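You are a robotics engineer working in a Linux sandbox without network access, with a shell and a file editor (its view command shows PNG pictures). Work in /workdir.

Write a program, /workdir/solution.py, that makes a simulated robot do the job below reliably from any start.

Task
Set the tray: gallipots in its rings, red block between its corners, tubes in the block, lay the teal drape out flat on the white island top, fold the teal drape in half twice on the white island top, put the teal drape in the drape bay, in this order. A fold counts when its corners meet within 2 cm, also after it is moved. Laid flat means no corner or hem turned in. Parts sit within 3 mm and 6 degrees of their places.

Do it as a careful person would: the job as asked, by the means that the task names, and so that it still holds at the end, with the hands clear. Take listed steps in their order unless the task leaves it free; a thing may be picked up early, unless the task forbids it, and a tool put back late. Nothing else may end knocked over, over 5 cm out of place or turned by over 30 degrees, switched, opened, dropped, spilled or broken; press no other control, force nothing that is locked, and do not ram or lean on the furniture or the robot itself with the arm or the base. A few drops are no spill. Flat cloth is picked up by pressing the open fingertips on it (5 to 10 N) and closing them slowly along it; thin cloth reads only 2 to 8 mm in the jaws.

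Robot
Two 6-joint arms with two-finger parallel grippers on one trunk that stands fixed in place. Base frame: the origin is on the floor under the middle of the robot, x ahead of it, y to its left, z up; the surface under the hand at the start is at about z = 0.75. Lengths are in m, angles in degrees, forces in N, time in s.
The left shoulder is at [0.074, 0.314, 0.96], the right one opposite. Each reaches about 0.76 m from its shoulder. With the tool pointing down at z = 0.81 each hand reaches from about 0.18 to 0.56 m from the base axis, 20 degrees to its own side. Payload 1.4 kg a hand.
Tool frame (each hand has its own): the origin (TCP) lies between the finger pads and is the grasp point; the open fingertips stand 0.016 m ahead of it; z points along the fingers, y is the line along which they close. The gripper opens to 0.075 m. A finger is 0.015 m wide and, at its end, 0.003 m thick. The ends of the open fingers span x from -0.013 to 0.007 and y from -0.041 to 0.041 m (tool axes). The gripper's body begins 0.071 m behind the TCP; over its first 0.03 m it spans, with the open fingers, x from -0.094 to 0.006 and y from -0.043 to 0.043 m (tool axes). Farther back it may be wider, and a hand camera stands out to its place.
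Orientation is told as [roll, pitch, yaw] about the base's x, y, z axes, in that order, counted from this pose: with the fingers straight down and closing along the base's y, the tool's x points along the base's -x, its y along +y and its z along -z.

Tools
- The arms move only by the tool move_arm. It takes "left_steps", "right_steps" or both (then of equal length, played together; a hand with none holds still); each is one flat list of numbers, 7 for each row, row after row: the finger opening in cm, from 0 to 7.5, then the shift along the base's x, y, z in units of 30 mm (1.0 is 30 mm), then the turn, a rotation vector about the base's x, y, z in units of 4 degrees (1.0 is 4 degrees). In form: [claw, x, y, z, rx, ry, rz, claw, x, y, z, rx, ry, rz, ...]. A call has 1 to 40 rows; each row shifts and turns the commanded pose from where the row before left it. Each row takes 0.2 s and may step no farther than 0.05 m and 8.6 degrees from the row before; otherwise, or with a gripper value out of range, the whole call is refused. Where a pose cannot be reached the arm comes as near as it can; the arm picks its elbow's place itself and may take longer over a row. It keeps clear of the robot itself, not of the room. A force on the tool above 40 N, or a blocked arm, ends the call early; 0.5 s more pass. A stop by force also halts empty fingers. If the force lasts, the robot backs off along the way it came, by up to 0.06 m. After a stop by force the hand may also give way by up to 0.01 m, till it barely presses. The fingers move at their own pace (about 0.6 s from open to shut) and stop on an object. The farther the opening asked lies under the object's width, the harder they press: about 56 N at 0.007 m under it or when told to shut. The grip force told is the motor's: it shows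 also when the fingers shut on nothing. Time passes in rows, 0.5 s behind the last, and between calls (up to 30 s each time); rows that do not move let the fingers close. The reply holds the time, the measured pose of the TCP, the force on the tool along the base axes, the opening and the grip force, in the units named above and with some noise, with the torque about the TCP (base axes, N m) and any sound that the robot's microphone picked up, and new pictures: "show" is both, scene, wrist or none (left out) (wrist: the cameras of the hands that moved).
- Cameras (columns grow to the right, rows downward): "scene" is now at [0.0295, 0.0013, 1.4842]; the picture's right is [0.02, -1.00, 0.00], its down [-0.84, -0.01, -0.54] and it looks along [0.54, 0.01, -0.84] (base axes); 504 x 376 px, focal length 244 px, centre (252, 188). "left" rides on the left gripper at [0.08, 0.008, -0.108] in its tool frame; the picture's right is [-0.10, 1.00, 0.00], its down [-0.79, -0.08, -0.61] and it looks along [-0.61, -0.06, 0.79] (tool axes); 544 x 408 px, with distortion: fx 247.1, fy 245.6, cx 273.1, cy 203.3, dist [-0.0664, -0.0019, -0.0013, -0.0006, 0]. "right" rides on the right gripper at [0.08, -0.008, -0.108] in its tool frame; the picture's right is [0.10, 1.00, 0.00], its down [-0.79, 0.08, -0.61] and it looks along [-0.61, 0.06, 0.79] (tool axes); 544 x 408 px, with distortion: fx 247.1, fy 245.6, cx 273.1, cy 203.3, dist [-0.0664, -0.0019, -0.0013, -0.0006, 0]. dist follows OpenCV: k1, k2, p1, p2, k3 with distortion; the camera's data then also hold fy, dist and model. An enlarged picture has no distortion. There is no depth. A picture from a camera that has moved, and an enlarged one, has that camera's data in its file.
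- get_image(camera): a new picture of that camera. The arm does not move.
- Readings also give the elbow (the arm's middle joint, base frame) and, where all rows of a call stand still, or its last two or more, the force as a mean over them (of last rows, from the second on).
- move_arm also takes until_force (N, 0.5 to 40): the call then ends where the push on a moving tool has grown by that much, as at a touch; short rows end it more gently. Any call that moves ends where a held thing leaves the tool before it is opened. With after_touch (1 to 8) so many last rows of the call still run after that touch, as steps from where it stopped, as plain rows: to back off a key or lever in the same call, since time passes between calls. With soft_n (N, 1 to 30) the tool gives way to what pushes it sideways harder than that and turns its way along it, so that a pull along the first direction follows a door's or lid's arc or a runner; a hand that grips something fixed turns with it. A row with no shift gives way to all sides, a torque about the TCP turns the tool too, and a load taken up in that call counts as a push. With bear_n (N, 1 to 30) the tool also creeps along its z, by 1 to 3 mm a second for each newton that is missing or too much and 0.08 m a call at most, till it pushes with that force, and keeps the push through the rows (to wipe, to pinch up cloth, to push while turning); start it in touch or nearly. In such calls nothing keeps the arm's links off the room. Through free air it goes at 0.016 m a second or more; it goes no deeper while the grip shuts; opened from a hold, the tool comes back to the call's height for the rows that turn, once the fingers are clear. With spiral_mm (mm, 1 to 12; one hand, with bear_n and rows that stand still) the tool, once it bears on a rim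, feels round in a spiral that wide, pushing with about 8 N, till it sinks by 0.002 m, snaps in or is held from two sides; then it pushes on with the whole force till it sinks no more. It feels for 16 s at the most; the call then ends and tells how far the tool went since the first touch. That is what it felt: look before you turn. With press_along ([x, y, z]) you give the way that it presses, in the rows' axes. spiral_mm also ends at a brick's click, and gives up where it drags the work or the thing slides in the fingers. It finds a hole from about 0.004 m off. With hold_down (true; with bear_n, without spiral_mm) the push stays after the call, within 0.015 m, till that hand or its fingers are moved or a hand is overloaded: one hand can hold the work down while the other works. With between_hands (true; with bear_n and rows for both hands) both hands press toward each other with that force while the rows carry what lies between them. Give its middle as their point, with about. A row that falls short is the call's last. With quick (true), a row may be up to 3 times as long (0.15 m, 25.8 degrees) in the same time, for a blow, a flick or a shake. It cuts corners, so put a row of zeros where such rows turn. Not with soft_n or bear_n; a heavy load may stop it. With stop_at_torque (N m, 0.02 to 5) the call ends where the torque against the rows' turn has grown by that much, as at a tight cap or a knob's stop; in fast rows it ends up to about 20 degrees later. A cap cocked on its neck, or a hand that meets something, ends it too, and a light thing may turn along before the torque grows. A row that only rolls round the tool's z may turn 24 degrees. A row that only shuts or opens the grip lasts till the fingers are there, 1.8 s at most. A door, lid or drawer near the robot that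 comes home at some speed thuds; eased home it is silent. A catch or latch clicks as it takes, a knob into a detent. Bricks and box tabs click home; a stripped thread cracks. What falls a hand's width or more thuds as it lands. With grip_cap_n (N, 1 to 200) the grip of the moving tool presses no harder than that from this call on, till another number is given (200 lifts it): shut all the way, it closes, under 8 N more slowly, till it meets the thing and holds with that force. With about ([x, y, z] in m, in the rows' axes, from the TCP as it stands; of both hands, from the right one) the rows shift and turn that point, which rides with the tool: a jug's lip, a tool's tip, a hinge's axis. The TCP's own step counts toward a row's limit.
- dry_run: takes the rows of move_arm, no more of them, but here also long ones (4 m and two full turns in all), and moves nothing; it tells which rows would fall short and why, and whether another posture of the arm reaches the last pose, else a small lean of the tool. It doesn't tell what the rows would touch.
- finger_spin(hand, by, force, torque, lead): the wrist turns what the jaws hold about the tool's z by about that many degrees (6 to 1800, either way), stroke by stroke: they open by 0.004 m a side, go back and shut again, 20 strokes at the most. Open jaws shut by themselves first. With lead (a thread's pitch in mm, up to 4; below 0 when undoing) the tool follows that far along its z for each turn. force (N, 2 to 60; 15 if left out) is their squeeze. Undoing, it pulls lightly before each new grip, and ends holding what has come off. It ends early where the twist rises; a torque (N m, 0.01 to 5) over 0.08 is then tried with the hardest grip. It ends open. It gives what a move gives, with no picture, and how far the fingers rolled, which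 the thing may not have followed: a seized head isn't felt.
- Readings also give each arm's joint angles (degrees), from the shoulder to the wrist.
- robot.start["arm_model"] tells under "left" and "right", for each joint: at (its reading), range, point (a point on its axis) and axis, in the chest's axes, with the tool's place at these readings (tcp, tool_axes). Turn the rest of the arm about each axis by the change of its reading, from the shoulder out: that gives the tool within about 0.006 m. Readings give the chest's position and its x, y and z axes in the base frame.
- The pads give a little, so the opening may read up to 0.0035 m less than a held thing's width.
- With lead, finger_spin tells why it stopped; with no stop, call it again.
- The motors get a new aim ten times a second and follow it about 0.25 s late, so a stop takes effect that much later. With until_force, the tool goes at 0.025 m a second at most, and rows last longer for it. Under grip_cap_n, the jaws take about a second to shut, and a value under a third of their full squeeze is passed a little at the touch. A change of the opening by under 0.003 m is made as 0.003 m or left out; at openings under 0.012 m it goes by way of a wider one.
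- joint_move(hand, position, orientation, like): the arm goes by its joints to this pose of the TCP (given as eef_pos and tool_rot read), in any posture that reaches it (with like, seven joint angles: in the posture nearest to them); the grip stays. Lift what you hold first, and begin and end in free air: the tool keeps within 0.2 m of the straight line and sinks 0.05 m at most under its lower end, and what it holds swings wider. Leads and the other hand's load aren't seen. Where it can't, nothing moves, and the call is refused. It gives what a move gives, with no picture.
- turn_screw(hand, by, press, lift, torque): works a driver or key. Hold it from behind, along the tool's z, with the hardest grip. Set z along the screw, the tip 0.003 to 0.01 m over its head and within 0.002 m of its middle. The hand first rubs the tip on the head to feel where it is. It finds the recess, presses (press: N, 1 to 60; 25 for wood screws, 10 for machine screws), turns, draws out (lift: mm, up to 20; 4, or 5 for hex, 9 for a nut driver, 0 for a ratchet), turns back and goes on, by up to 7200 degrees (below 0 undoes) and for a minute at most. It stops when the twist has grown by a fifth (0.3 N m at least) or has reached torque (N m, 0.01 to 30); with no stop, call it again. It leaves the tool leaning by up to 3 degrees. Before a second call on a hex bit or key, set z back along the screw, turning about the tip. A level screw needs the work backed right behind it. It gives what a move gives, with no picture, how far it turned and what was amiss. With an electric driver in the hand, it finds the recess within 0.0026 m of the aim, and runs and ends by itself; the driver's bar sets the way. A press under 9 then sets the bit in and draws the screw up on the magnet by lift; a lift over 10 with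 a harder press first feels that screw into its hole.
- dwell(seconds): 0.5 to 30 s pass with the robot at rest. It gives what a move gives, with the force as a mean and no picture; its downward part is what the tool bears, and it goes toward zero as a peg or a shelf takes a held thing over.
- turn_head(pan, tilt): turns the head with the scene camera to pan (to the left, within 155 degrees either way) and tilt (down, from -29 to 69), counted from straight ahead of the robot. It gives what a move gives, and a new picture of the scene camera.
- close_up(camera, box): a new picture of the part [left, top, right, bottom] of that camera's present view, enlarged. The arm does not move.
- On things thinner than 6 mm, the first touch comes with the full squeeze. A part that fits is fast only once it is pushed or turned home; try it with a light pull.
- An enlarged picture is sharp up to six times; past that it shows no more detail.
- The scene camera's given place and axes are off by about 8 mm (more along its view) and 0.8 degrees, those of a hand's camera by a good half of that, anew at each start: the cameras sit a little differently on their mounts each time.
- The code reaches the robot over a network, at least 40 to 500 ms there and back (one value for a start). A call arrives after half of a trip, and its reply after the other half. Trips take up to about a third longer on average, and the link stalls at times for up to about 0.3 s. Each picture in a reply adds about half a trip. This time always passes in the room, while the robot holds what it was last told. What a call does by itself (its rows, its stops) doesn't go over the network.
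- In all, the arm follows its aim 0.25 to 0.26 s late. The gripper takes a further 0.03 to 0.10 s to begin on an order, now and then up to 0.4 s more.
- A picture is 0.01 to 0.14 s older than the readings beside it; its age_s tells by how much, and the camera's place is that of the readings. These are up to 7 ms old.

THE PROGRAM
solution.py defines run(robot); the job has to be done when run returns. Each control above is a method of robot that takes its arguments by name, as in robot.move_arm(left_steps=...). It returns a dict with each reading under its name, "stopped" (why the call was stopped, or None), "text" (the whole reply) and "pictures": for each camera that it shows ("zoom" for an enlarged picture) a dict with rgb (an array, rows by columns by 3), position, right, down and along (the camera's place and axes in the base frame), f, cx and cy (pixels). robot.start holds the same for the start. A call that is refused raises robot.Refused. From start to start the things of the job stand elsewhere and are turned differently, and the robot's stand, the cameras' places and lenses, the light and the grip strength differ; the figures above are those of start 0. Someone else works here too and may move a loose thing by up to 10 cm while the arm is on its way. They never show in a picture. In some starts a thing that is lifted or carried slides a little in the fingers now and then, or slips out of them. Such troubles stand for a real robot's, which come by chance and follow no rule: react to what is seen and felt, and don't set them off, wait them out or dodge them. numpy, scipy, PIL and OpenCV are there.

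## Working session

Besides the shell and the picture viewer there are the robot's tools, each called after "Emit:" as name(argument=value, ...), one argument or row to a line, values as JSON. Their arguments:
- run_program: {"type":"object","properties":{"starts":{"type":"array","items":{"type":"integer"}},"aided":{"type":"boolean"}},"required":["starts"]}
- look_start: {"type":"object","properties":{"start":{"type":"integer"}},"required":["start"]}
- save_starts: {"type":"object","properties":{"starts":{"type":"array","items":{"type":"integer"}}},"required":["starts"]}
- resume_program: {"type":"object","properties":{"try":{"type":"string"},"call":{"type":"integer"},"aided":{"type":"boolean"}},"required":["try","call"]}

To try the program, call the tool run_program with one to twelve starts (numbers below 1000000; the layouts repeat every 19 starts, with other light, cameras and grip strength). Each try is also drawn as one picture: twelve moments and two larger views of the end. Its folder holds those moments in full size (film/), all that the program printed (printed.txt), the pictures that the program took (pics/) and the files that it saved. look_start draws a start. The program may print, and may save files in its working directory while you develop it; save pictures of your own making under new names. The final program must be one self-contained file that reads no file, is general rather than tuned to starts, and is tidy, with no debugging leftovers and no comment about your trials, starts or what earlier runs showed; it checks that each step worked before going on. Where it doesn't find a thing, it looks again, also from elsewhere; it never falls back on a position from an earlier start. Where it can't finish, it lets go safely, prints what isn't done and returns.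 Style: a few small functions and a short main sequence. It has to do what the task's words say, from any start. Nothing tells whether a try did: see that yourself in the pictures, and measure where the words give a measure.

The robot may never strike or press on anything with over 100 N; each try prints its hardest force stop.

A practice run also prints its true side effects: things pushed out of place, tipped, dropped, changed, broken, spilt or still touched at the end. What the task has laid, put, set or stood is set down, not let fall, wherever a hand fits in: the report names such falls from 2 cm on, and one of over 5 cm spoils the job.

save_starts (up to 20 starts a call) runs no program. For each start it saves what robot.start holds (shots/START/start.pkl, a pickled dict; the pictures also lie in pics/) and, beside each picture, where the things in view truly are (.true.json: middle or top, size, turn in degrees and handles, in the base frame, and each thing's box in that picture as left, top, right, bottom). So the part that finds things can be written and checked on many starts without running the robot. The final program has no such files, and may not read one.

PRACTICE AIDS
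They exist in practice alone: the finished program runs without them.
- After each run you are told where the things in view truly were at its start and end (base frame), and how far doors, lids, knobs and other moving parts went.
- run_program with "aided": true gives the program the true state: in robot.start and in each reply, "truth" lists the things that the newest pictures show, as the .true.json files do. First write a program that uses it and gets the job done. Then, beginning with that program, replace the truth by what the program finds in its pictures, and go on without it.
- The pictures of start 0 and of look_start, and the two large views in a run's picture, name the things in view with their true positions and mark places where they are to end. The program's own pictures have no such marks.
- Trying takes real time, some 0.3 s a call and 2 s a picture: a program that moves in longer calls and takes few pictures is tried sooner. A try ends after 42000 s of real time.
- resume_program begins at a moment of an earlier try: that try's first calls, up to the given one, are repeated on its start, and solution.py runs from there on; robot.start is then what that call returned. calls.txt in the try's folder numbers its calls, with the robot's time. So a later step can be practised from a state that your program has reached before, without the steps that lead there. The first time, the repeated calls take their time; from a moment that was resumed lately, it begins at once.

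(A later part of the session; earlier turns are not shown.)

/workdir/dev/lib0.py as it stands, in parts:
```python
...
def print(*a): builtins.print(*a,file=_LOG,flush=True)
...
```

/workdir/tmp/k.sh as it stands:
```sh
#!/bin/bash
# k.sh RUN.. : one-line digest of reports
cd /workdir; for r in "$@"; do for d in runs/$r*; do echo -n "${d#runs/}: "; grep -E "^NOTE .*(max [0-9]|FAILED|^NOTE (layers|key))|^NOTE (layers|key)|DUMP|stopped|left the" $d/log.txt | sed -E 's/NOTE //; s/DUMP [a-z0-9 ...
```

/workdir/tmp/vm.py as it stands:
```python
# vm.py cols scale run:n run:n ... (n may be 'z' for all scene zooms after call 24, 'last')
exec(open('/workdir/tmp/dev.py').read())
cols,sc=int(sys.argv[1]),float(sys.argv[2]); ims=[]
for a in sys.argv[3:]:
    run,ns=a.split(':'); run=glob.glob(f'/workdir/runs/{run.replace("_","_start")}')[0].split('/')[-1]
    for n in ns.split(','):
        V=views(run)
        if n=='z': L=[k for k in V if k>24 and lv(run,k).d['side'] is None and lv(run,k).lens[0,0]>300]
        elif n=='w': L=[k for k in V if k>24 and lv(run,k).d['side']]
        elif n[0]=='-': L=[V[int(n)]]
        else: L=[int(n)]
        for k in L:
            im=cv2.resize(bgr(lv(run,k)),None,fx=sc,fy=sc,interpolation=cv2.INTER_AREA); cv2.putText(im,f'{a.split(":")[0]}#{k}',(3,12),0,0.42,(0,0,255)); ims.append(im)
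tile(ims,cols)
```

```bash
cd /workdir && python3 tmp/jaw.py 081 | cut -c1-220; cat dev/p5_drape.py
```

```text
start0 l w2.7 t31 r14 up2 | r w2.0 t32 r14 up6 | flat [[-6 352 0] [-4 357 0]]
     | r w2.7 t33 r16 up0 | l w2.7 t36 r16 up2 | fold1 [[-5 -3 10] [-10 9 15]]
     | r w2.3 t35 r22 up1 | r w4.3 t38 r20 up5 | l w11.3 t35 r29 | fold2 [[-10 -9 7] [-37 14 28] [-38 8 43]]
start10 l w2.6 t35 r17 up8 | r w2.6 t32 r16 up-5 | flat [[-5 353 0] [-2 356 0]]
     | r w2.9 t33 r13 up0 | l w2.3 t35 r14 up1 | fold1 [[4 -5 11] [-3 6 16]]
     | r w4.4 t44 r22 up2 | l w4.7 t34 r28 up-61 | fold2 [[-1 -3 4] [-46 3 18] [-58 6 7]]
start13 l w3.0 t33 r13 up0 | r w2.2 t33 r15 up-2 | flat [[-10 354 0] [-6 356 0]]
     | r w2.6 t42 r15 up1 | l w3.0 t43 r13 up2 | fold1 [[-12 0 11] [-14 5 16]]
     | r w3.7 t35 r22 up6 | l w3.0 t35 r30 up-50 | fold2 [[-1 9 3] [13 29 8] [-6 16 21]]
start15 l w2.0 t34 r14 up7 | r w2.3 t34 r14 up-5 | flat [[-1 355 0] [0 357 0]]
     | r w2.7 t42 r14 up0 | l w2.3 t42 r14 up-1 | fold1 [[-58 1 4] [-71 3 4]]
     | r w3.5 t44 r22 up7 | l w8.6 t32 r28 | fold2 [[2 59 7] [21 90 21] [-38 9 26]]
start2 l w2.7 t35 r15 up3 | r w2.3 t32 r15 up7 | flat [[5 356 0] [8 356 0]]
     | r w2.3 t32 r15 up2 | l w2.7 t33 r12 up2 | fold1 [[-5 -5 16] [-7 7 18]]
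     | r w4.8 t45 r24 up9 | l w2.6 t34 r27 up-48 | fold2 [[0 3 4] [-1 17 19] [-62 8 7]]
start3 l w2.7 t34 r16 up-2 | r w3.2 t34 r15 up-5 | l w2.7 t33 r13 up-1 | r w3.4 t33 r15 up4 | l w2.9 t33 r12 up0 | r w8.4 t33 r13 up5 | l w2.9 t32 r10 up0 | r w3.4 t33 r13 up3
start4 l w2.3 t33 r14 up4 | r w2.3 t33 r16 up0 | flat [[-1 355 0] [3 356 0]]
     | r w2.3 t32 r15 up1 | l w2.5 t36 r10 up0 | fold1 [[1 -1 7] [1 7 13]]
     | r w2.3 t34 r22 up10 | r w2.5 t38 r19 up18 | r w2.9 t41 r20 up17 | r w2.3 t44 r18 up17 | r w3.6 t47 r20 up16 | l w2.7 t33 r32 up-42 | fold2 [[3 -3 2] [10 0 2] [-83 1 12]]
start5 l w3.0 t32 r17 up1 | r w2.1 t32 r15 up-1


# ---------------------------------------------------------------- holding the drape by a hem

FINGER_END = 0.016
BESIDE = 0.008                 # a hem is taken with one finger on it and one so far beside it
LEANS, ROLLS = np.arange(-36, 73, 6), np.arange(-42, 91, 6)


class Hold:
    """A hand's place on a hem, so far along it from a corner; `inward` points across the hem into the cloth."""

    def __init__(self, arm, corner, along, reach, inward, yaw, lean=0):
        self.arm, self.corner, self.along, self.reach, self.inward = arm, corner, along, reach, inward
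        self.side, self.yaw, self.lean, self.roll = np.sign(yaw), yaw, lean, 0

    @property
    def tip(self):
        return placed(self.arm.pose, [0, 0, FINGER_END])

    def pose(self, tip, lean, roll):
        """The tool's pose, leaning along the hem and rolled inwards about it, with the fingertips there."""
        upright = hand_pose(tip, heading(self.inward) + self.yaw, lean)
        axes = turn(np.cross(self.inward, UP) * np.radians(roll)) @ upright[:3, :3]
        return frame(tip - axes @ [0, 0, FINGER_END], axes)

    def place(self, corner):
        """Where the fingertips belong when the corner lies there."""
        return level(corner + (self.along + self.inward) * self.reach, TOP)

    def sight(self, view, doubt):
        """Finds the corner, and the hand's place on the hem, in a picture; tells whether both show."""
        points = teal_outline(view)
        corner = sight_corner(points, self.corner, self.along, self.inward, doubt) if self.reach else self.corner
        hem = None if corner is None else sight_hem(points, corner + self.along * self.reach, self.inward)
        if hem is not None:
            self.corner, self.hem = corner, level(hem, TOP)
        return hem is not None

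    def ease(self, tips, roll, other, rolls=ROLLS, force=0):
        """The lean and roll nearest to the wanted ones that reach these places at ease beside the other arm."""
        best = (np.inf, None)
        for cost, *tilt in sorted((1.5 * abs(a - self.lean) + abs(b - roll), a, b) for a in LEANS for b in rolls):
            if cost >= best[0]:
                break
            for tip in tips:
                cost += self.arm.strain(self.pose(tip, *tilt), other, force) / len(tips) if cost < best[0] else 0
            best = min(best, (cost, tilt), key=lambda option: option[0])
        if best[1] is None:
            raise Failed(f"the drape is out of the {self.arm.side} arm's reach")
        return best[1]


def look_at_hem(rig, hold, tilt):
    """Brings the hand over its place on the hem, and returns a picture that shows the corner."""
    arm = hold.arm
    for back, doubt in ((0.07, 0.04), (0.15, 0.12), (0.07, 0.04), (0.11, 0.12), (0.07, 0.04)):
        tip = level(hold.corner + hold.along * hold.reach + hold.inward * 0.01, TOP)
        away = unit(UP * 0.4 - hold.pose(tip, *hold.ease([tip], tilt, NO_BALLS))[:3, 2])
        over = tip + away * back
        rig.travel({arm: hold.pose(over, *hold.ease([tip + UP * 0.01, over], tilt, rig.hull_beside(arm)))})
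        view = rig.look(arm)
        if hold.sight(view, doubt) and doubt < 0.05:
            return view
    raise Slipped("the drape's hem was not where it had been seen")


def scoop(rig, hold, bite, thickness=0.0006, least=0.0008):
    """Presses one fingertip on the cloth and sweeps the hem up against it with the other, till the jaws read the least."""
    arm, force = hold.arm, 10
    for bite in bite + np.array([0, 0.003, 0.006, 0.009, 0.012]):
        arm.opening = opening = bite + BESIDE
        widths = np.r_[np.arange(opening, 0.0115, -0.005), 0]
        tilts = np.degrees(thickness / np.maximum(widths, 0.02))
        view = look_at_hem(rig, hold, tilts[0])
        for _ in range(4):
            tip = hold.hem + hold.inward * (bite - opening / 2)
            lean, _ = hold.ease([tip, tip + hold.inward * opening / 2], tilts[0], rig.hull_beside(arm), tilts[:1], force)
            lower = rig.press(arm, hold.pose(tip, lean, tilts[0]), force)
            view.refresh()
            hold.sight(view, 0.04)
            off = (hold.tip - hold.hem) @ hold.inward + opening / 2 - bite
            log('NOTE press', arm.side, round(lower, 4), 'lean', lean, 'off', round(off, 4), 'J3', round(np.degrees(arm.angles[2])))
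            if abs(lower) < 0.004 and abs(off) < 0.004:
                break
        inner = level(hold.tip + hold.inward * opening / 2, TOP)
        poses = [hold.pose(inner - hold.inward * max(width, 0.003) / 2, lean, tilt) for width, tilt in zip(widths, tilts)]
        if rig.play({arm: arm.aims(poses[1:], -force * UP)}, {arm: widths[1:]}):
            rig.grip([arm], 0)
        poses = [shifted(pose, UP * 0.012) for pose in poses]
        rig.move({arm: poses[-1:]}, speed=0.05, learn=False)
        hold.taken = (inner - hold.hem) @ hold.inward
        log('NOTE scoop', arm.side, arm.width, 'taken', round(hold.taken, 4), 'reach', round((inner - hold.corner) @ hold.along, 4))
        stage_note(rig, hold)
        if arm.width > least:
            hold.reach, hold.start, hold.lean = (inner - hold.corner) @ hold.along, inner, lean
            return
        rig.play({arm: arm.aims(poses[::-1], np.zeros(3))}, {arm: widths[::-1]})
        rig.move({arm: [shifted(poses[0], UP * 0.04)]})
    raise Failed("the drape's hem could not be picked up")


def gather(rig, hold):
    """Sets a fingertip on the table on either side of a corner, and shuts them on all its layers."""
    arm, force = hold.arm, 9
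    for hold.reach in hold.reach + np.array([0, 0.003, 0.006]):
        arm.opening, hold.lean = min(OPEN, 3 * hold.reach + 0.022), 6
        view, hold.lean = look_at_hem(rig, hold, 0), 42
        for _ in range(4):
            lean, _ = hold.ease([hold.place(hold.corner)], 0, rig.hull_beside(arm), [0], force)
            lower = rig.press(arm, hold.pose(hold.place(hold.corner), lean, 0), force)
            view.refresh()
            hold.sight(view, 0.04)
            if max(abs(lower), apart(hold.tip, hold.place(hold.corner))) < 0.004:
                break
        pose, hold.start = hold.pose(level(hold.tip, TOP), lean, 0), level(hold.tip, TOP)
        widths = np.r_[np.arange(arm.opening - 0.008, 0.0115, -0.008), 0]
        if rig.play({arm: arm.aims([pose] * len(widths), -force * UP)}, {arm: widths}):
            rig.grip([arm], 0)
        log('NOTE key gather', arm.side[0], arm.width, 'lean', lean, ((hold.tip - hold.corner) @ np.c_[hold.inward, hold.along] * 1000).round())
        taken = (hold.tip - hold.corner) @ (hold.inward + hold.along) / 2
        rig.move({arm: [shifted(pose, UP * 0.012)]}, speed=0.05, learn=False)
        if arm.width > 0.0008:
            hold.reach, hold.taken, hold.lean = taken, taken, lean
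            return
        rig.grip([arm], OPEN)
        rig.move({arm: [shifted(pose, UP * 0.05)]})
    raise Failed("the drape's corner could not be picked up")


def carry(rig, ways, tilts=None, speed=0.12, push=(0, 0, 0)):
    """Takes the fingertips of each hold through its points, all in step; tilts holds yaw, lean and roll for each."""
    last, paths = {hold: hold.tip for hold in ways}, {hold.arm: [] for hold in ways}
    hulls = {arm: arm.hull(arm.angles + arm.offsets) for arm in rig.arms}
    for index, ends in enumerate(zip(*ways.values())):
        count = int(max(np.linalg.norm(end - last[hold]) for hold, end in zip(ways, ends)) / (0.6 * speed)) + 1
        for hold, tilt in zip(ways, np.broadcast_to(tilts[index], (2, 3)) if tilts else []):
            hold.yaw, hold.lean, hold.roll = tilt * [hold.side, 1, 1]
        for tips in np.linspace(list(last.values()), ends, count + 1)[1:]:
            for hold, tip in zip(ways, tips):
                arm, other = hold.arm, hulls[rig.other(hold.arm)]
                pose = hold.pose(tip, *hold.ease([tip], hold.roll, other))
                paths[arm].append(pose)
                hulls[arm] = arm.hull(arm.solve(pose)[0] + arm.offsets)
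        last = dict(zip(ways, ends))
    if rig.move(paths, speed=speed, push=push) or any(hold.arm.opening == 0 and hold.arm.width < 0.0008 for hold in ways):
        raise Slipped("the drape slipped out of the fingers")


def let_go(rig, ends):
    """Opens the fingers at these places just over the top, so that the hem unrolls and lies flat, and withdraws."""
    rig.settle({hold.arm: shifted(hold.arm.pose, end - hold.tip) for hold, end in ends.items()}, 0.0015, 2)
    note_release(rig, ends)
    rig.grip(rig.arms, 0.06, 3)
    carry(rig, {hold: hold.tip + np.outer([0.035, 0.08], UP) for hold in ends})
    rest(rig, rig.arms)


def rest(rig, arms):
    for arm in arms[::-1]:
        rig.travel({arm: rest_pose(arm)})


# ---------------------------------------------------------------- sliding the drape under the fingertips

def touch_cloth(rig, arm, point, force, lean=0, opening=0.012, yaw=None):
    """Presses the fingertips on the cloth, and returns the hand's place."""
    tip = level(point, CLOTH)
    hold = Hold(arm, tip, toward(90), 0, toward(0), arm.bearing(tip) if yaw is None else yaw, lean)
    pose = hold.pose(tip, *hold.ease([tip, tip + UP * 0.04], 0, rig.hull_beside(arm), [0], force))
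    arm.opening = opening
    rig.travel({arm: shifted(pose, UP * 0.04)})
    for _ in range(3):
        if abs(rig.press(arm, pose, force)) < 0.004:
            break
    return hold


def lift_fingers(rig, holds):
    carry(rig, {hold: hold.tip + np.outer([0.012, 0.045], UP) for hold in holds}, speed=0.08)


def slide_cloth(rig, arm, point, shift):
    """Presses the fingertips on the cloth and slides it along."""
    hold = touch_cloth(rig, arm, point, 5)
    end, way = hold.tip + shift, unit(shift)
    for lead in (0, 1, 1):
        short = (end - hold.tip) @ way
        if short > 0.002:
            carry(rig, {hold: [end + way * short * lead]}, speed=0.04, push=5 * (0.5 * way - UP))
    lift_fingers(rig, [hold])


# ---------------------------------------------------------------- spreading, folding and stowing the drape

def within_reach(rig):
    """The ends of the drape's near hem, after they have been pushed clear of the robot."""
    for _ in range(3):
        left, right = near_hem(survey_drape(rig))
        across = unit(left - right)
        ends = [(rig.left, left, -across), (rig.right, right, across)]
        close = [(arm, end, along) for arm, end, along in ends if end[0] < 0.258]
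        for arm, end, along in close:
            slide_cloth(rig, arm, end + np.cross(across, UP) * 0.05 + along * 0.05, toward(0) * (0.28 - end[0]))
            rest(rig, [arm])
        if not close:
            return left, right
    raise Failed("the drape's hem lies too near the robot")


def spread(rig, tray):
    """Lifts the drape by its near hem till it hangs free, swings it out and lays it down towards the robot."""
    left, right = within_reach(rig)
    across = unit(left - right)
    inward = np.cross(across, UP)
    holds = [Hold(rig.left, left, -across, P['spread'], inward, -90), Hold(rig.right, right, across, P['spread'], inward, -90)]
    for hold in holds:
        scoop(rig, hold, 0.035)
    high = DRAPE[0] - holds[0].taken + 0.035
    carry(rig, {hold: [hold.start + inward * 0.1 + UP * 0.17, hold.start + inward * 0.12 + UP * high] for hold in holds},
          [(90, 0, 20), (90, 0, 60)])
    rim = placed(tray, TRAY_RIM).min(0)
    corner = level([max(0.262, rim[0] - 0.017), rim[1] - 0.037], TOP)
    span, run = DRAPE[1] + 0.006 - holds[0].reach - holds[1].reach, 0.625 - corner[0]
    for hold in holds:
        hold.inward, hold.lean = toward(0), 0
    ends = {hold: corner + [hold.taken, -holds[0].reach - aside, 0] for hold, aside in zip(holds, (0, span))}
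    carry(rig, {hold: [end + [run - 0.135, 0, high]] for hold, end in ends.items()}, [(90, 0, 75)])
    rig.call("dwell", seconds=1.5)
    path = np.array([[run, 0, high], [run - 0.02, 0, run - 0.02], [0.2, 0, 0.225], [0.04, 0, 0.07]])
    carry(rig, {hold: end + path for hold, end in ends.items()}, [(90, 0, roll) for roll in (75, 70, 45, 36)], speed=0.23)
    ends = {hold: end + [0.006, 0, 0.028] for hold, end in ends.items()}
    carry(rig, {hold: [end] for hold, end in ends.items()}, speed=0.08)
    let_go(rig, ends)


def smooth(rig, corners):
    """Draws the last two of the corners outwards where a ridge keeps a side short."""
    for other, end, beside in (corners[[0, 3, 2]], corners[[1, 2, 3]]):
        way, short = unit(end - other), DRAPE[0] - np.linalg.norm(end - other)
        if short > 0.012:
            slide_cloth(rig, rig.right, end - way * 0.06 + unit(beside - end) * 0.045, way * min(short - 0.004, 0.05))
    rest(rig, [rig.right])


def lay_flat(rig, tray):
    for _ in range(4):
        spread(rig, tray)
        for order in (1, -1, 1, None):
            points = survey_drape(rig)
            if has_size(points, DRAPE, 0.015):
                log('NOTE key blunt', np.array(blunt_corners(points)).astype(int))
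                if not any(blunt_corners(points)):
                    return
                break
            if order:
                log('NOTE key smooth', order)
                smooth(rig, four_corners(points)[::order])
    raise Failed("the drape would not lie flat")


def flatten_corner(rig):
    """Brushes over the far right corner, outwards and just above the cloth, and presses its tip down."""
    corners = four_corners(survey_drape(rig))
    corner, out = corners[2], unit(unit(corners[2] - corners[1]) + unit(corners[2] - corners[3]))
    hold = touch_cloth(rig, rig.right, corner - out * 0.06, 3, 18, 0.012, heading(out) + 30)
    start = hold.tip
    carry(rig, {hold: start + np.array([[0, 0.005], [0.056, 0.004]]) @ [out, UP]}, speed=0.04)
    lift_fingers(rig, [hold])
    rest(rig, [rig.right])


def near_holds(rig, reaches, yaws):
    left, right, far_right, far_left = four_corners(survey_drape(rig))
    way = unit(far_left + far_right - left - right)
    across = np.cross(way, UP)
    return [Hold(*place, way, yaw) for *place, yaw in zip(rig.arms, (left, right), (across, -across), reaches, yaws)]


def take_hem(rig):
    holds = near_holds(rig, (P['r1'], P['r1']), (-90, -90))
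    for hold in holds[::-1]:
        scoop(rig, hold, P['bite'])
    return holds


def landing_places(holds, free):
    """Where the fingertips let go for the held corners to fall on the free ones, without stretching the hem."""
    left, right = (level(free[hold], TOP) + hold.along * (hold.reach + hold.lead[0])
                   - hold.inward * (hold.taken + hold.lead[1]) for hold in holds)
    excess = max(0, apart(left, right) - apart(holds[0].start, holds[1].start) + 0.002)
    log('NOTE closer', round(excess, 4))
    return dict(zip(holds, (left + holds[0].along * excess / 2, right + holds[1].along * excess / 2)))


def fold(rig, holds, length, far, tilts):
    """Lifts the held corners till the far ones are drawn within reach, and turns them over onto those."""
    way, near = holds[0].inward, np.mean([hold.corner[0] for hold in holds])
    taken = np.mean([hold.taken for hold in holds])
    ahead, half, high = 0.25 - near - taken, length / 2 - 0.018 - taken, length + 0.325 - taken - far
    rise = np.outer([0, ahead, ahead, ahead + 0.03], way) + np.outer([0.06, half, high, half], UP)
    carry(rig, {hold: hold.start + hold.along * 0.003 + rise for hold in holds}, tilts[:4])
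    free, seen = {hold: hold.corner + way * (far - near) for hold in holds}, set()
    for stages in ([], [(0.5, 0.7)], [(0.27, 0.5)]):
        if stages:
            carry(rig, {hold: end + half * np.array(stages) @ [-way, UP]
                        for hold, end in landing_places(holds, free).items()}, speed=0.1)
        for hold in holds[::-1]:
            corner = sight_corner(teal_outline(rig.look(hold.arm)), free[hold], hold.along, -way, 0.06)
            note_free(hold, corner, free)
            if corner is not None:
                for other in set(holds) - seen - {hold}:
                    free[other] = free[other] + corner - free[hold]
                free[hold] = corner
                seen.add(hold)
    ends = {hold: end + UP * P['H'] for hold, end in landing_places(holds, free).items()}
    carry(rig, {hold: [end + (UP - way) * 0.02, end] for hold, end in ends.items()}, tilts[4:], 0.08)
    FREE[0] = free
    let_go(rig, ends)


def fold_once(rig, tray):
    holds = left, right = take_hem(rig)
    left.lead, right.lead = (0, 0.012), (0.008, 0.009)
    far = max(0.46, tray[0, 3] + 0.145)
    fold(rig, holds, DRAPE[0], far, [(90, 0, roll) for roll in (0, 0, 0, 0, -18, -30)])


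def fold_again(rig, tray):
    holds = left, right = near_holds(rig, (0.03, P['r2']), (-90, 90))
    left.lean = right.lean = 30
    scoop(rig, right, P['bite2'], P['thick'], 0.003)
    scoop(rig, left, 0.035, 0.0015)
    left.lead, right.lead = (0.004, 0.012), (0.006, 0.006)
    fold(rig, holds, DRAPE[1], 0.47, [(90, 24, roll) for roll in (0, 0, 0, 0, -18, -30)])


def press_crease(rig):
    """Presses the open fingertips on the crease, all along it."""
    points = survey_drape(rig)
    left, right = four_corners(points)[:2]
    along, last = unit(right - left), apart(left, right) - OPEN - 0.016
    for start in np.unique(np.minimum([0, 0.025, 0.05, 0.15, 0.175, 0.2, last], last)):
        spot = left + along * (start + OPEN / 2 + 0.008)
        edge = sight_hem(points, spot, np.cross(UP, along))
        spot = (spot if edge is None else edge) + np.cross(UP, along) * 0.008
        lift_fingers(rig, [touch_cloth(rig, rig.right, spot, 8, opening=OPEN, yaw=heading(along) + 90)])
    rest(rig, [rig.right])


def right_rim(tray):
    return placed(tray, TRAY_RIM)[:, 1].min()


def turn_right(rig, places, spots):
    """Slides the folded drape through these places, turning it by a quarter under a fingertip of each hand."""
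    corners = four_corners(survey_drape(rig))
    knots = np.vstack([[*corners.mean(0)[:2], heading([1, -1, -1, 1] @ corners) - 90], np.c_[places, [-30, -60, -93]]])
    path = np.vstack([knots[0], *(np.linspace(a, b, 4)[1:] for a, b in zip(knots, knots[1:]))])
    ways = {}
    for arm, spot, lean in zip(rig.arms, spots, (30, 12)):
        first, *tips = [placed(upright(level(place, CLOTH), place[2]), [*spot, 0]) for place in path]
        ways[touch_cloth(rig, arm, first, 4, lean, 0.004)] = tips
    carry(rig, ways, speed=0.08, push=-4 * UP)
    lift_fingers(rig, ways)
    rest(rig, rig.arms)


def turn_strip(rig, tray):
    rim = right_rim(tray)
    turn_right(rig, [(0.43, rim - 0.232), (0.47, rim - 0.21), (0.5, rim - 0.165)], [(-0.078, 0.03), (0.06, -0.125)])


def stow(rig, tray):
    """Slides the packet beside the bay, and draws it over the rim by the corner where its creases meet."""
    corners = four_corners(survey_drape(rig))
    slide_cloth(rig, rig.right, corners.mean(0), level(placed(tray, BAY + [-0.01, -0.2, 0]), CLOTH) - corners[0])
    rest(rig, [rig.right])
    hold = near_holds(rig, (0.018, 0), (-45, 45))[0]
    gather(rig, hold)
    path = placed(tray, BAY + [[0.035, -0.19, 0.04], [0.07, -0.125, 0.05], [0.045, -0.03, 0.04], [-0.01, 0.045, 0.03],
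                               [-0.075, 0.094, 0.014]])
    carry(rig, {hold: path}, [(yaw, 24, 0) for yaw in (58, 78, 74, 65, 54)], 0.08)
    let_go(rig, {hold: path[-1]})
```

```bash
cd /workdir && tmp/k.sh 081 | grep -v "start3\|start5" | sed 's/.*turned/turned/' | cut -c1-500; cat tmp/pk.sh; ls runs/081_start0 runs/081_start0/pics | head -60
```

```text
turned [[3 16 5] [3 13 15]] max 20;@145;key BC [-1 9 -6] AD [-5 3];key BC [1 7 -15] AD [-9 -9];fold2 [[-10 -9 7] [-37 14 28] [-38 8 43]] max 57;@190;pressed2 [[-9 -10 2] [-1 13 17] [-7 -6 5]] max 28;@219;key gather l 0.0043 lean 42 [20. 16.];bay [[-9 -8 2] [3 13 17] [-8 -7 5]] max 28;@247;
turned [[-1 -2 9] [5 3 13]] max 14;@139;key BC [-1 -3 6] AD [-1 -2];fold2 [[-1 -3 4] [-46 3 18] [-58 6 7]] max 58;@174;pressed2 [[0 -4 3] [-43 -8 16] [-63 -4 7]] max 63;@205;#222 move_arm t=409.4 stopped in row 5 (left hand): the held thing left the tool; the commanded pose is now the measured one;key gather l 0.0047 lean 36 [19. 20.];bay [[2 0 2] [20 6 6] [-62 16 7]] max 82;@234;
turned [[-1 10 8] [0 15 14]] max 20;@148;key BC [-2 9 5] AD [-1 10];fold2 [[-1 9 3] [13 29 8] [-6 16 21]] max 32;@183;pressed2 [[-1 9 3] [10 27 7] [-4 15 13]] max 29;@212;key gather l 0.0044 lean 36 [16. 13.];bay [[2 11 3] [12 30 13] [-5 21 12]] max 34;@240;
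turned [[0 62 3] [-11 79 4]] max 79;@153;key BC [-47 51 15] AD [1 62];fold2 [[2 59 7] [21 90 21] [-38 9 26]] max 100;@187;pressed2 [[-2 65 3] [21 90 3] [-39 -1 6]] max 109;@216;key gather l 0.0043 lean 36 [16. 16.];bay [[15 63 4] [45 77 0] [-40 10 6]] max 108;@246;
turned [[0 9 16] [3 10 14]] max 18;@151;key BC [-1 6 6] AD [0 9];fold2 [[0 3 4] [-1 17 19] [-62 8 7]] max 62;@186;pressed2 [[0 4 4] [3 17 13] [-64 9 7]] max 67;@215;#232 move_arm t=407.6 stopped in row 2 (left hand): the held thing left the tool; the commanded pose is now the measured one;key gather l 0.0038 lean 36 [21. 21.];bay [[1 15 2] [5 34 8] [-11 22 11]] max 35;@244;
turned [[1 -1 6] [5 3 15]] max 16;@141;key BC [-2 9 22] AD [1 -1];key BC [0 -8 23] AD [1 -1];key BC [0 -10 24] AD [1 -1];key BC [0 -5 22] AD [1 -2];key BC [-1 6 33] AD [2 -3];fold2 [[3 -3 2] [10 0 2] [-83 1 12]] max 93;@216;pressed2 [[3 -3 2] [10 0 2] [-86 0 13]] max 96;@245;key gather l 0.0032 lean 36 [14. 16.];bay [[4 0 1] [11 1 3] [-92 16 15]] max 104;@273;
#!/bin/bash
# pk.sh cols scale RUN.. : montage of the PEEK pictures
cd /workdir; c=$1; s=$2; shift 2; a=""; for r in "$@"; do for d in runs/$r*; do n=$(grep -E "^PEEK$W " $d/log.txt | sed 's/.* //' | paste -sd,); [ -n "$n" ] && a="$a $(echo ${d#runs/} | sed 's/_start/_/'):$n"; done; done; python3 tmp/vm.py $c $s $a > /dev/null
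runs/081_start0:
bay.pkl
cal.pkl
calls.txt
film
film.png
flat.pkl
fold1.pkl
fold2.pkl
log.txt
pics
pressed.pkl
pressed2.pkl
printed.txt
solution.py
turned.pkl
view_000.pkl
view_002.pkl
view_003.pkl
view_005.pkl
view_007.pkl
view_009.pkl
view_011.pkl
view_014.pkl
view_016.pkl
view_018.pkl
view_020.pkl
view_022.pkl
view_023.pkl
view_025.pkl
view_033.pkl
view_047.pkl
view_052.pkl
view_053.pkl
view_054.pkl
view_055.pkl
view_056.pkl
view_057.pkl
view_059.pkl
view_065.pkl
view_071.pkl
view_072.pkl
view_074.pkl
view_075.pkl
view_077.pkl
view_078.pkl
view_082.pkl
view_087.pkl
view_088.pkl
view_089.pkl
view_090.pkl
view_097.pkl
view_098.pkl
view_128.pkl
view_129.pkl
view_130.pkl
view_131.pkl
view_144.pkl
view_145.pkl
view_146.pkl
```

```bash
cd /workdir && cat dev/d0.py dev/e32.py; grep -E "^PEEK" runs/081_start10/log.txt
```

```text
STEP=[0]; AT=['start']; FREE=[None]; TIPS=[None]
def begin(robot):
    if robot.start['time']>1:
        rig,st=restore(robot); STEP[0]=st.get('step',0); AT[0]=st['name']; return rig,st['tray']
    rig=Rig(robot); tray=get_bearings(rig)
    log('tray',tray[:3,3],heading(tray[:3,0]),TRUTH['transfer tray'][0]['centre'],rig.head_errors)
    dump(rig,'cal',tray=tray); return rig,tray
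def probe(rig,name): log('NOTE probe',name); snap(rig)
def set_tubes(rig,tray):
    rim=np.vstack([np.linspace(a,b,16) for a,b in zip(TRAY_RIM,np.roll(TRAY_RIM,1,0))])
    for a in rig.arms: a.obstacles=np.vstack([np.c_[placed(tray,rim)-UP*0.008,np.full(64,0.014)],[[*placed(tray,CORNERS+[0,s,z]),0.016] for s in(-0.015,0.015) for z in (0.072,0.05)]])
NAMES={GALLIPOT:'steel gallipot',BLOCK:'red tube block',TUBE:'flushing tube'}
def check(part,tray,pose):
    if not TRUTH: return
    O=level(np.array(TRUTH['transfer tray'][0]['centre'])+[-0.1277,-0.0012,0],FLOOR); c=placed(np.linalg.inv(tray)@pose,UP*part.size[2]/2)
    if part is TUBE: O=np.array(TRUTH['red tube block'][0]['centre'])-UP*0.014-CORNERS
    t=min(TRUTH[NAMES[part]],key=lambda t:np.linalg.norm(t['centre']-O-c))
    log('NOTE    true-est',((t['centre']-O-c)*1000).round(1),'tilt',t['tilt'])
def guarded(f):
    def run(robot):
        try: f(robot)
        except Exception as e:
            import traceback; log('NOTE FAILED',repr(e),[(fr.name,fr.lineno) for fr in traceback.extract_tb(e.__traceback__)])
    return run
def mm(v): return (np.asarray(v)*1000).round().astype(int).tolist()
def pairs(rig,name,ps=((0,3),(1,2))):
    c=corners(rig); log('NOTE',name,[mm(c[a]-c[b]) for a,b in ps],'max',int(1000*max(np.linalg.norm(c[a]-c[b]) for a,b in (ps if len(ps)==2 else [(i,j) for i in range(4) for j in range(i)])))); return c
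FOUR=((0,3),(1,3),(2,3)); TWO=((0,3),(1,2))
def note_free(hold,corner,free):
    if not TRUTH: return
    c=np.array(TRUTH['teal drape'][0]['own_corners']); true=c[np.linalg.norm(c-free[hold],axis=1).argmin()]
    log('NOTE free',hold.arm.side,None if corner is None else (mm((corner-free[hold])[:2]),mm((corner-true)[:2])))
def report(rig,name,tray,ps=((0,3),(1,2))):
    pts=survey_drape(rig); log('NOTE sides',mm(side_lengths(four_corners(pts)))); pairs(None,name,ps); dump(rig,name,tray=tray,step=STEP[0]+1)
def note_release(rig,ends):
    if TRUTH: corners(rig)
    f=FREE[0]; FREE[0]=None
    log('NOTE release',[(mm(h.tip-(f[h] if f else 0)),'took',mm([h.taken,h.reach]),'z',h.arm.pose[:3,2].round(2).tolist(),'y',h.arm.pose[:3,1].round(2).tolist()) for h in ends])
P=dict(bite=0.035,bite2=0.04,thick=0.0015,r2=0.02,spread=0.015,r1=0.015,d2=0.014,deep=0.021,H=0.03,back=0.008); P['in']=0.003
def cloth_chain(rig,tray,last=99):
    steps=[('flat',lambda:lay_flat(rig,tray),((0,1),(3,2))),('fold1',lambda:fold_once(rig,tray),TWO),('pressed',lambda:(flatten_corner(rig),press_crease(rig)),TWO),('turned',lambda:turn_strip(rig,tray),TWO),
      ('fold2',lambda:fold_again(rig,tray),FOUR),('pressed2',lambda:(flatten_corner(rig),press_crease(rig)),FOUR),('bay',lambda:stow(rig,tray),FOUR)]
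    for k in range(STEP[0],min(last,len(steps))):
        STEP[0]=k; name,f,ps=steps[k]; f(); report(rig,name,tray,ps)
        if name in ('flat','fold1','fold2','bay'): log('PEEK',_N[0])
def stage_note(rig,holds):
    if STEP[0]!=4 or holds.arm is rig.left: return
    c=corners(rig); log('NOTE key BC',mm(c[1]-c[2]),'AD',mm(c[0]-c[3])[:2])
    p=rig.right.point; r=0.06; log('PEEKW',rig.zoom(p+np.array([[r,r,0],[-r,-r,0],[r,-r,-r],[-r,r,-r]]),rig.right).n)
def side_look(rig,p,yaw=90,r=0.08):
    a=rig.right; pose,=easiest(a,([viewing_pose(p,yaw+dy,lean,0.17)] for dy in (0,-15,-30,-45,-60) for lean in (45,35,25)))
    rig.travel({a:pose}); log('PEEK',rig.zoom(p+np.array([[r,0,0],[-r,0,0],[0,0,0.03],[0,-0.03,0]]),a).n); rest(rig,[a])
LAYOUTS={0: [0.434, -0.245], 1: [0.413, -0.225], 2: [0.353, -0.274], 3: [0.429, -0.178], 4: [0.443, -0.259], 5: [0.461, -0.187], 6: [0.432, -0.176], 7: [0.428, -0.198], 8: [0.418, -0.247], 9: [0.462, -0.344], 10: [0.485, -0.261], 11: [0.469, -0.171], 12: [0.436, -0.18], 13: [0.36, -0.146], 14: [0.379, -0.332], 15: [0.414, -0.339], 16: [0.407, -0.274], 17: [0.376, -0.252], 18: [0.411, -0.253]}
def layout(robot):
    c=np.array([t for t in robot.start['truth'] if t['name']=='teal drape'][0]['centre'][:2])
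    return min(LAYOUTS,key=lambda k:np.linalg.norm(c-LAYOUTS[k]))
@guarded
def run(robot):
    v=layout(robot); P.update(bite=[0.035,0.044][v%2],bite2=[0.037,0.046][v//2%2]); log('NOTE key V',P['bite'],P['bite2'])
    rig,tray=begin(robot); set_tubes(rig,tray); cloth_chain(rig,tray)
PEEK 51
PEEK 84
PEEKW 149
PEEK 174
PEEK 234
```

```bash
cd /workdir && cat tmp/vm.py; tmp/pk.sh 4 0.8 081_start0 081_start10 081_start13 081_start2 081_start4 081_start15; python3 -c "
from PIL import Image; print(Image.open('/workdir/tmp/m.png').size)"
```

```text
# vm.py cols scale run:n run:n ... (n may be 'z' for all scene zooms after call 24, 'last')
exec(open('/workdir/tmp/dev.py').read())
cols,sc=int(sys.argv[1]),float(sys.argv[2]); ims=[]
for a in sys.argv[3:]:
    run,ns=a.split(':'); run=glob.glob(f'/workdir/runs/{run.replace("_","_start")}')[0].split('/')[-1]
    for n in ns.split(','):
        V=views(run)
        if n=='z': L=[k for k in V if k>24 and lv(run,k).d['side'] is None and lv(run,k).lens[0,0]>300]
        elif n=='w': L=[k for k in V if k>24 and lv(run,k).d['side']]
        elif n[0]=='-': L=[V[int(n)]]
        else: L=[int(n)]
        for k in L:
            im=cv2.resize(bgr(lv(run,k)),None,fx=sc,fy=sc,interpolation=cv2.INTER_AREA); cv2.putText(im,f'{a.split(":")[0]}#{k}',(3,12),0,0.42,(0,0,255)); ims.append(im)
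tile(ims,cols)
(1612, 1806)
```

View /workdir/tmp/m.png

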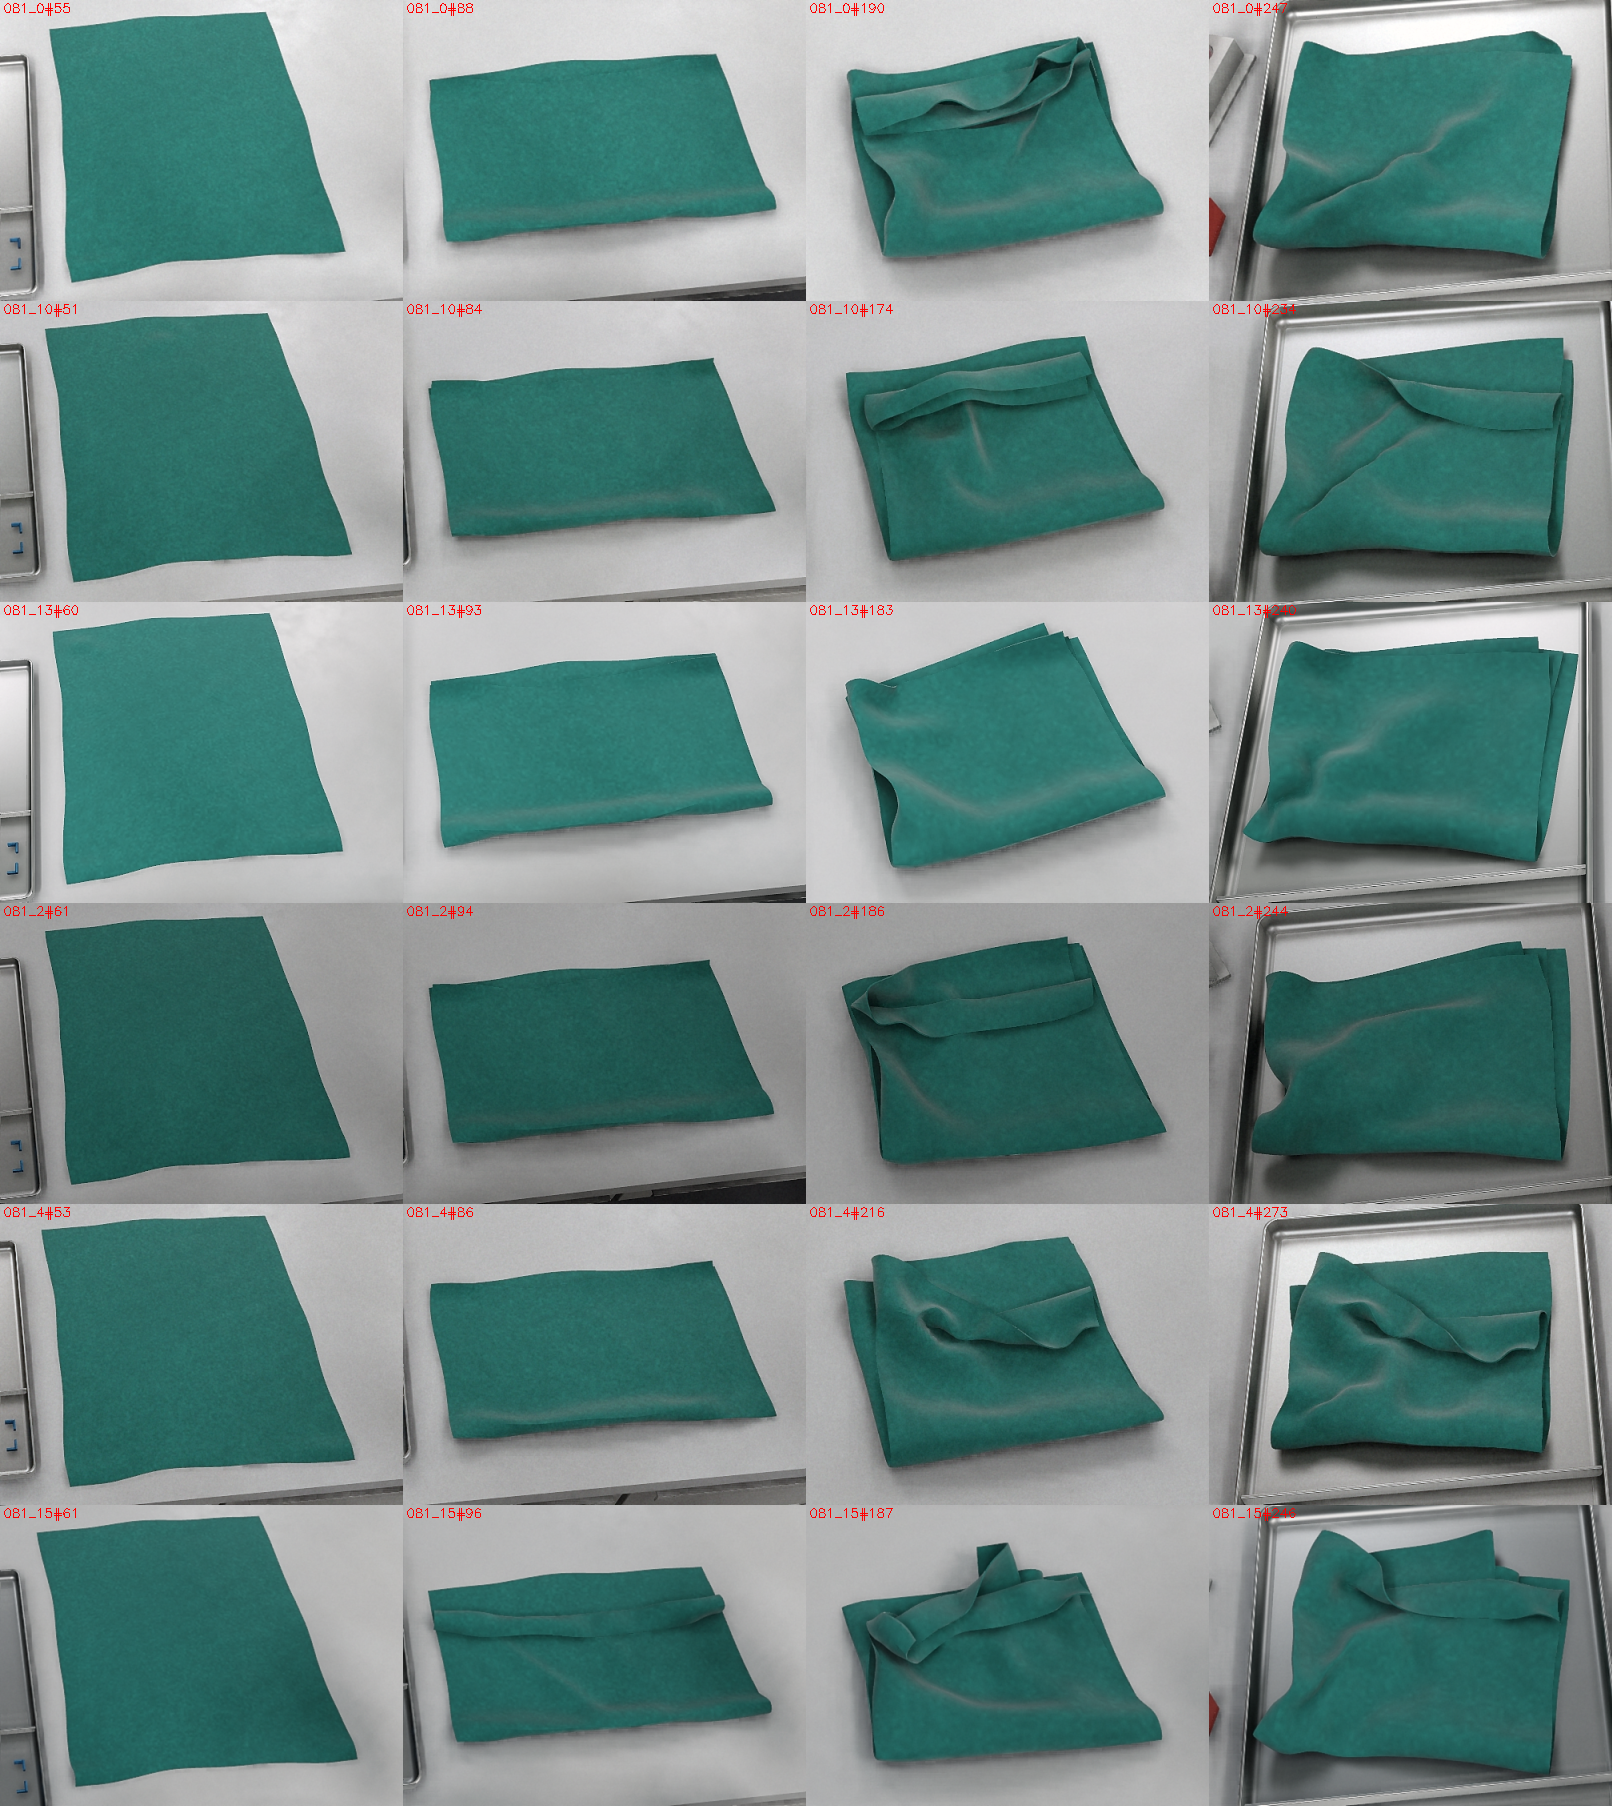

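```bash
cd /workdir; grep -n "def fold_again" -A12 tmp/p5_075.py tmp/p5_070.py | cut -c1-200
```

```text
(no output)
```

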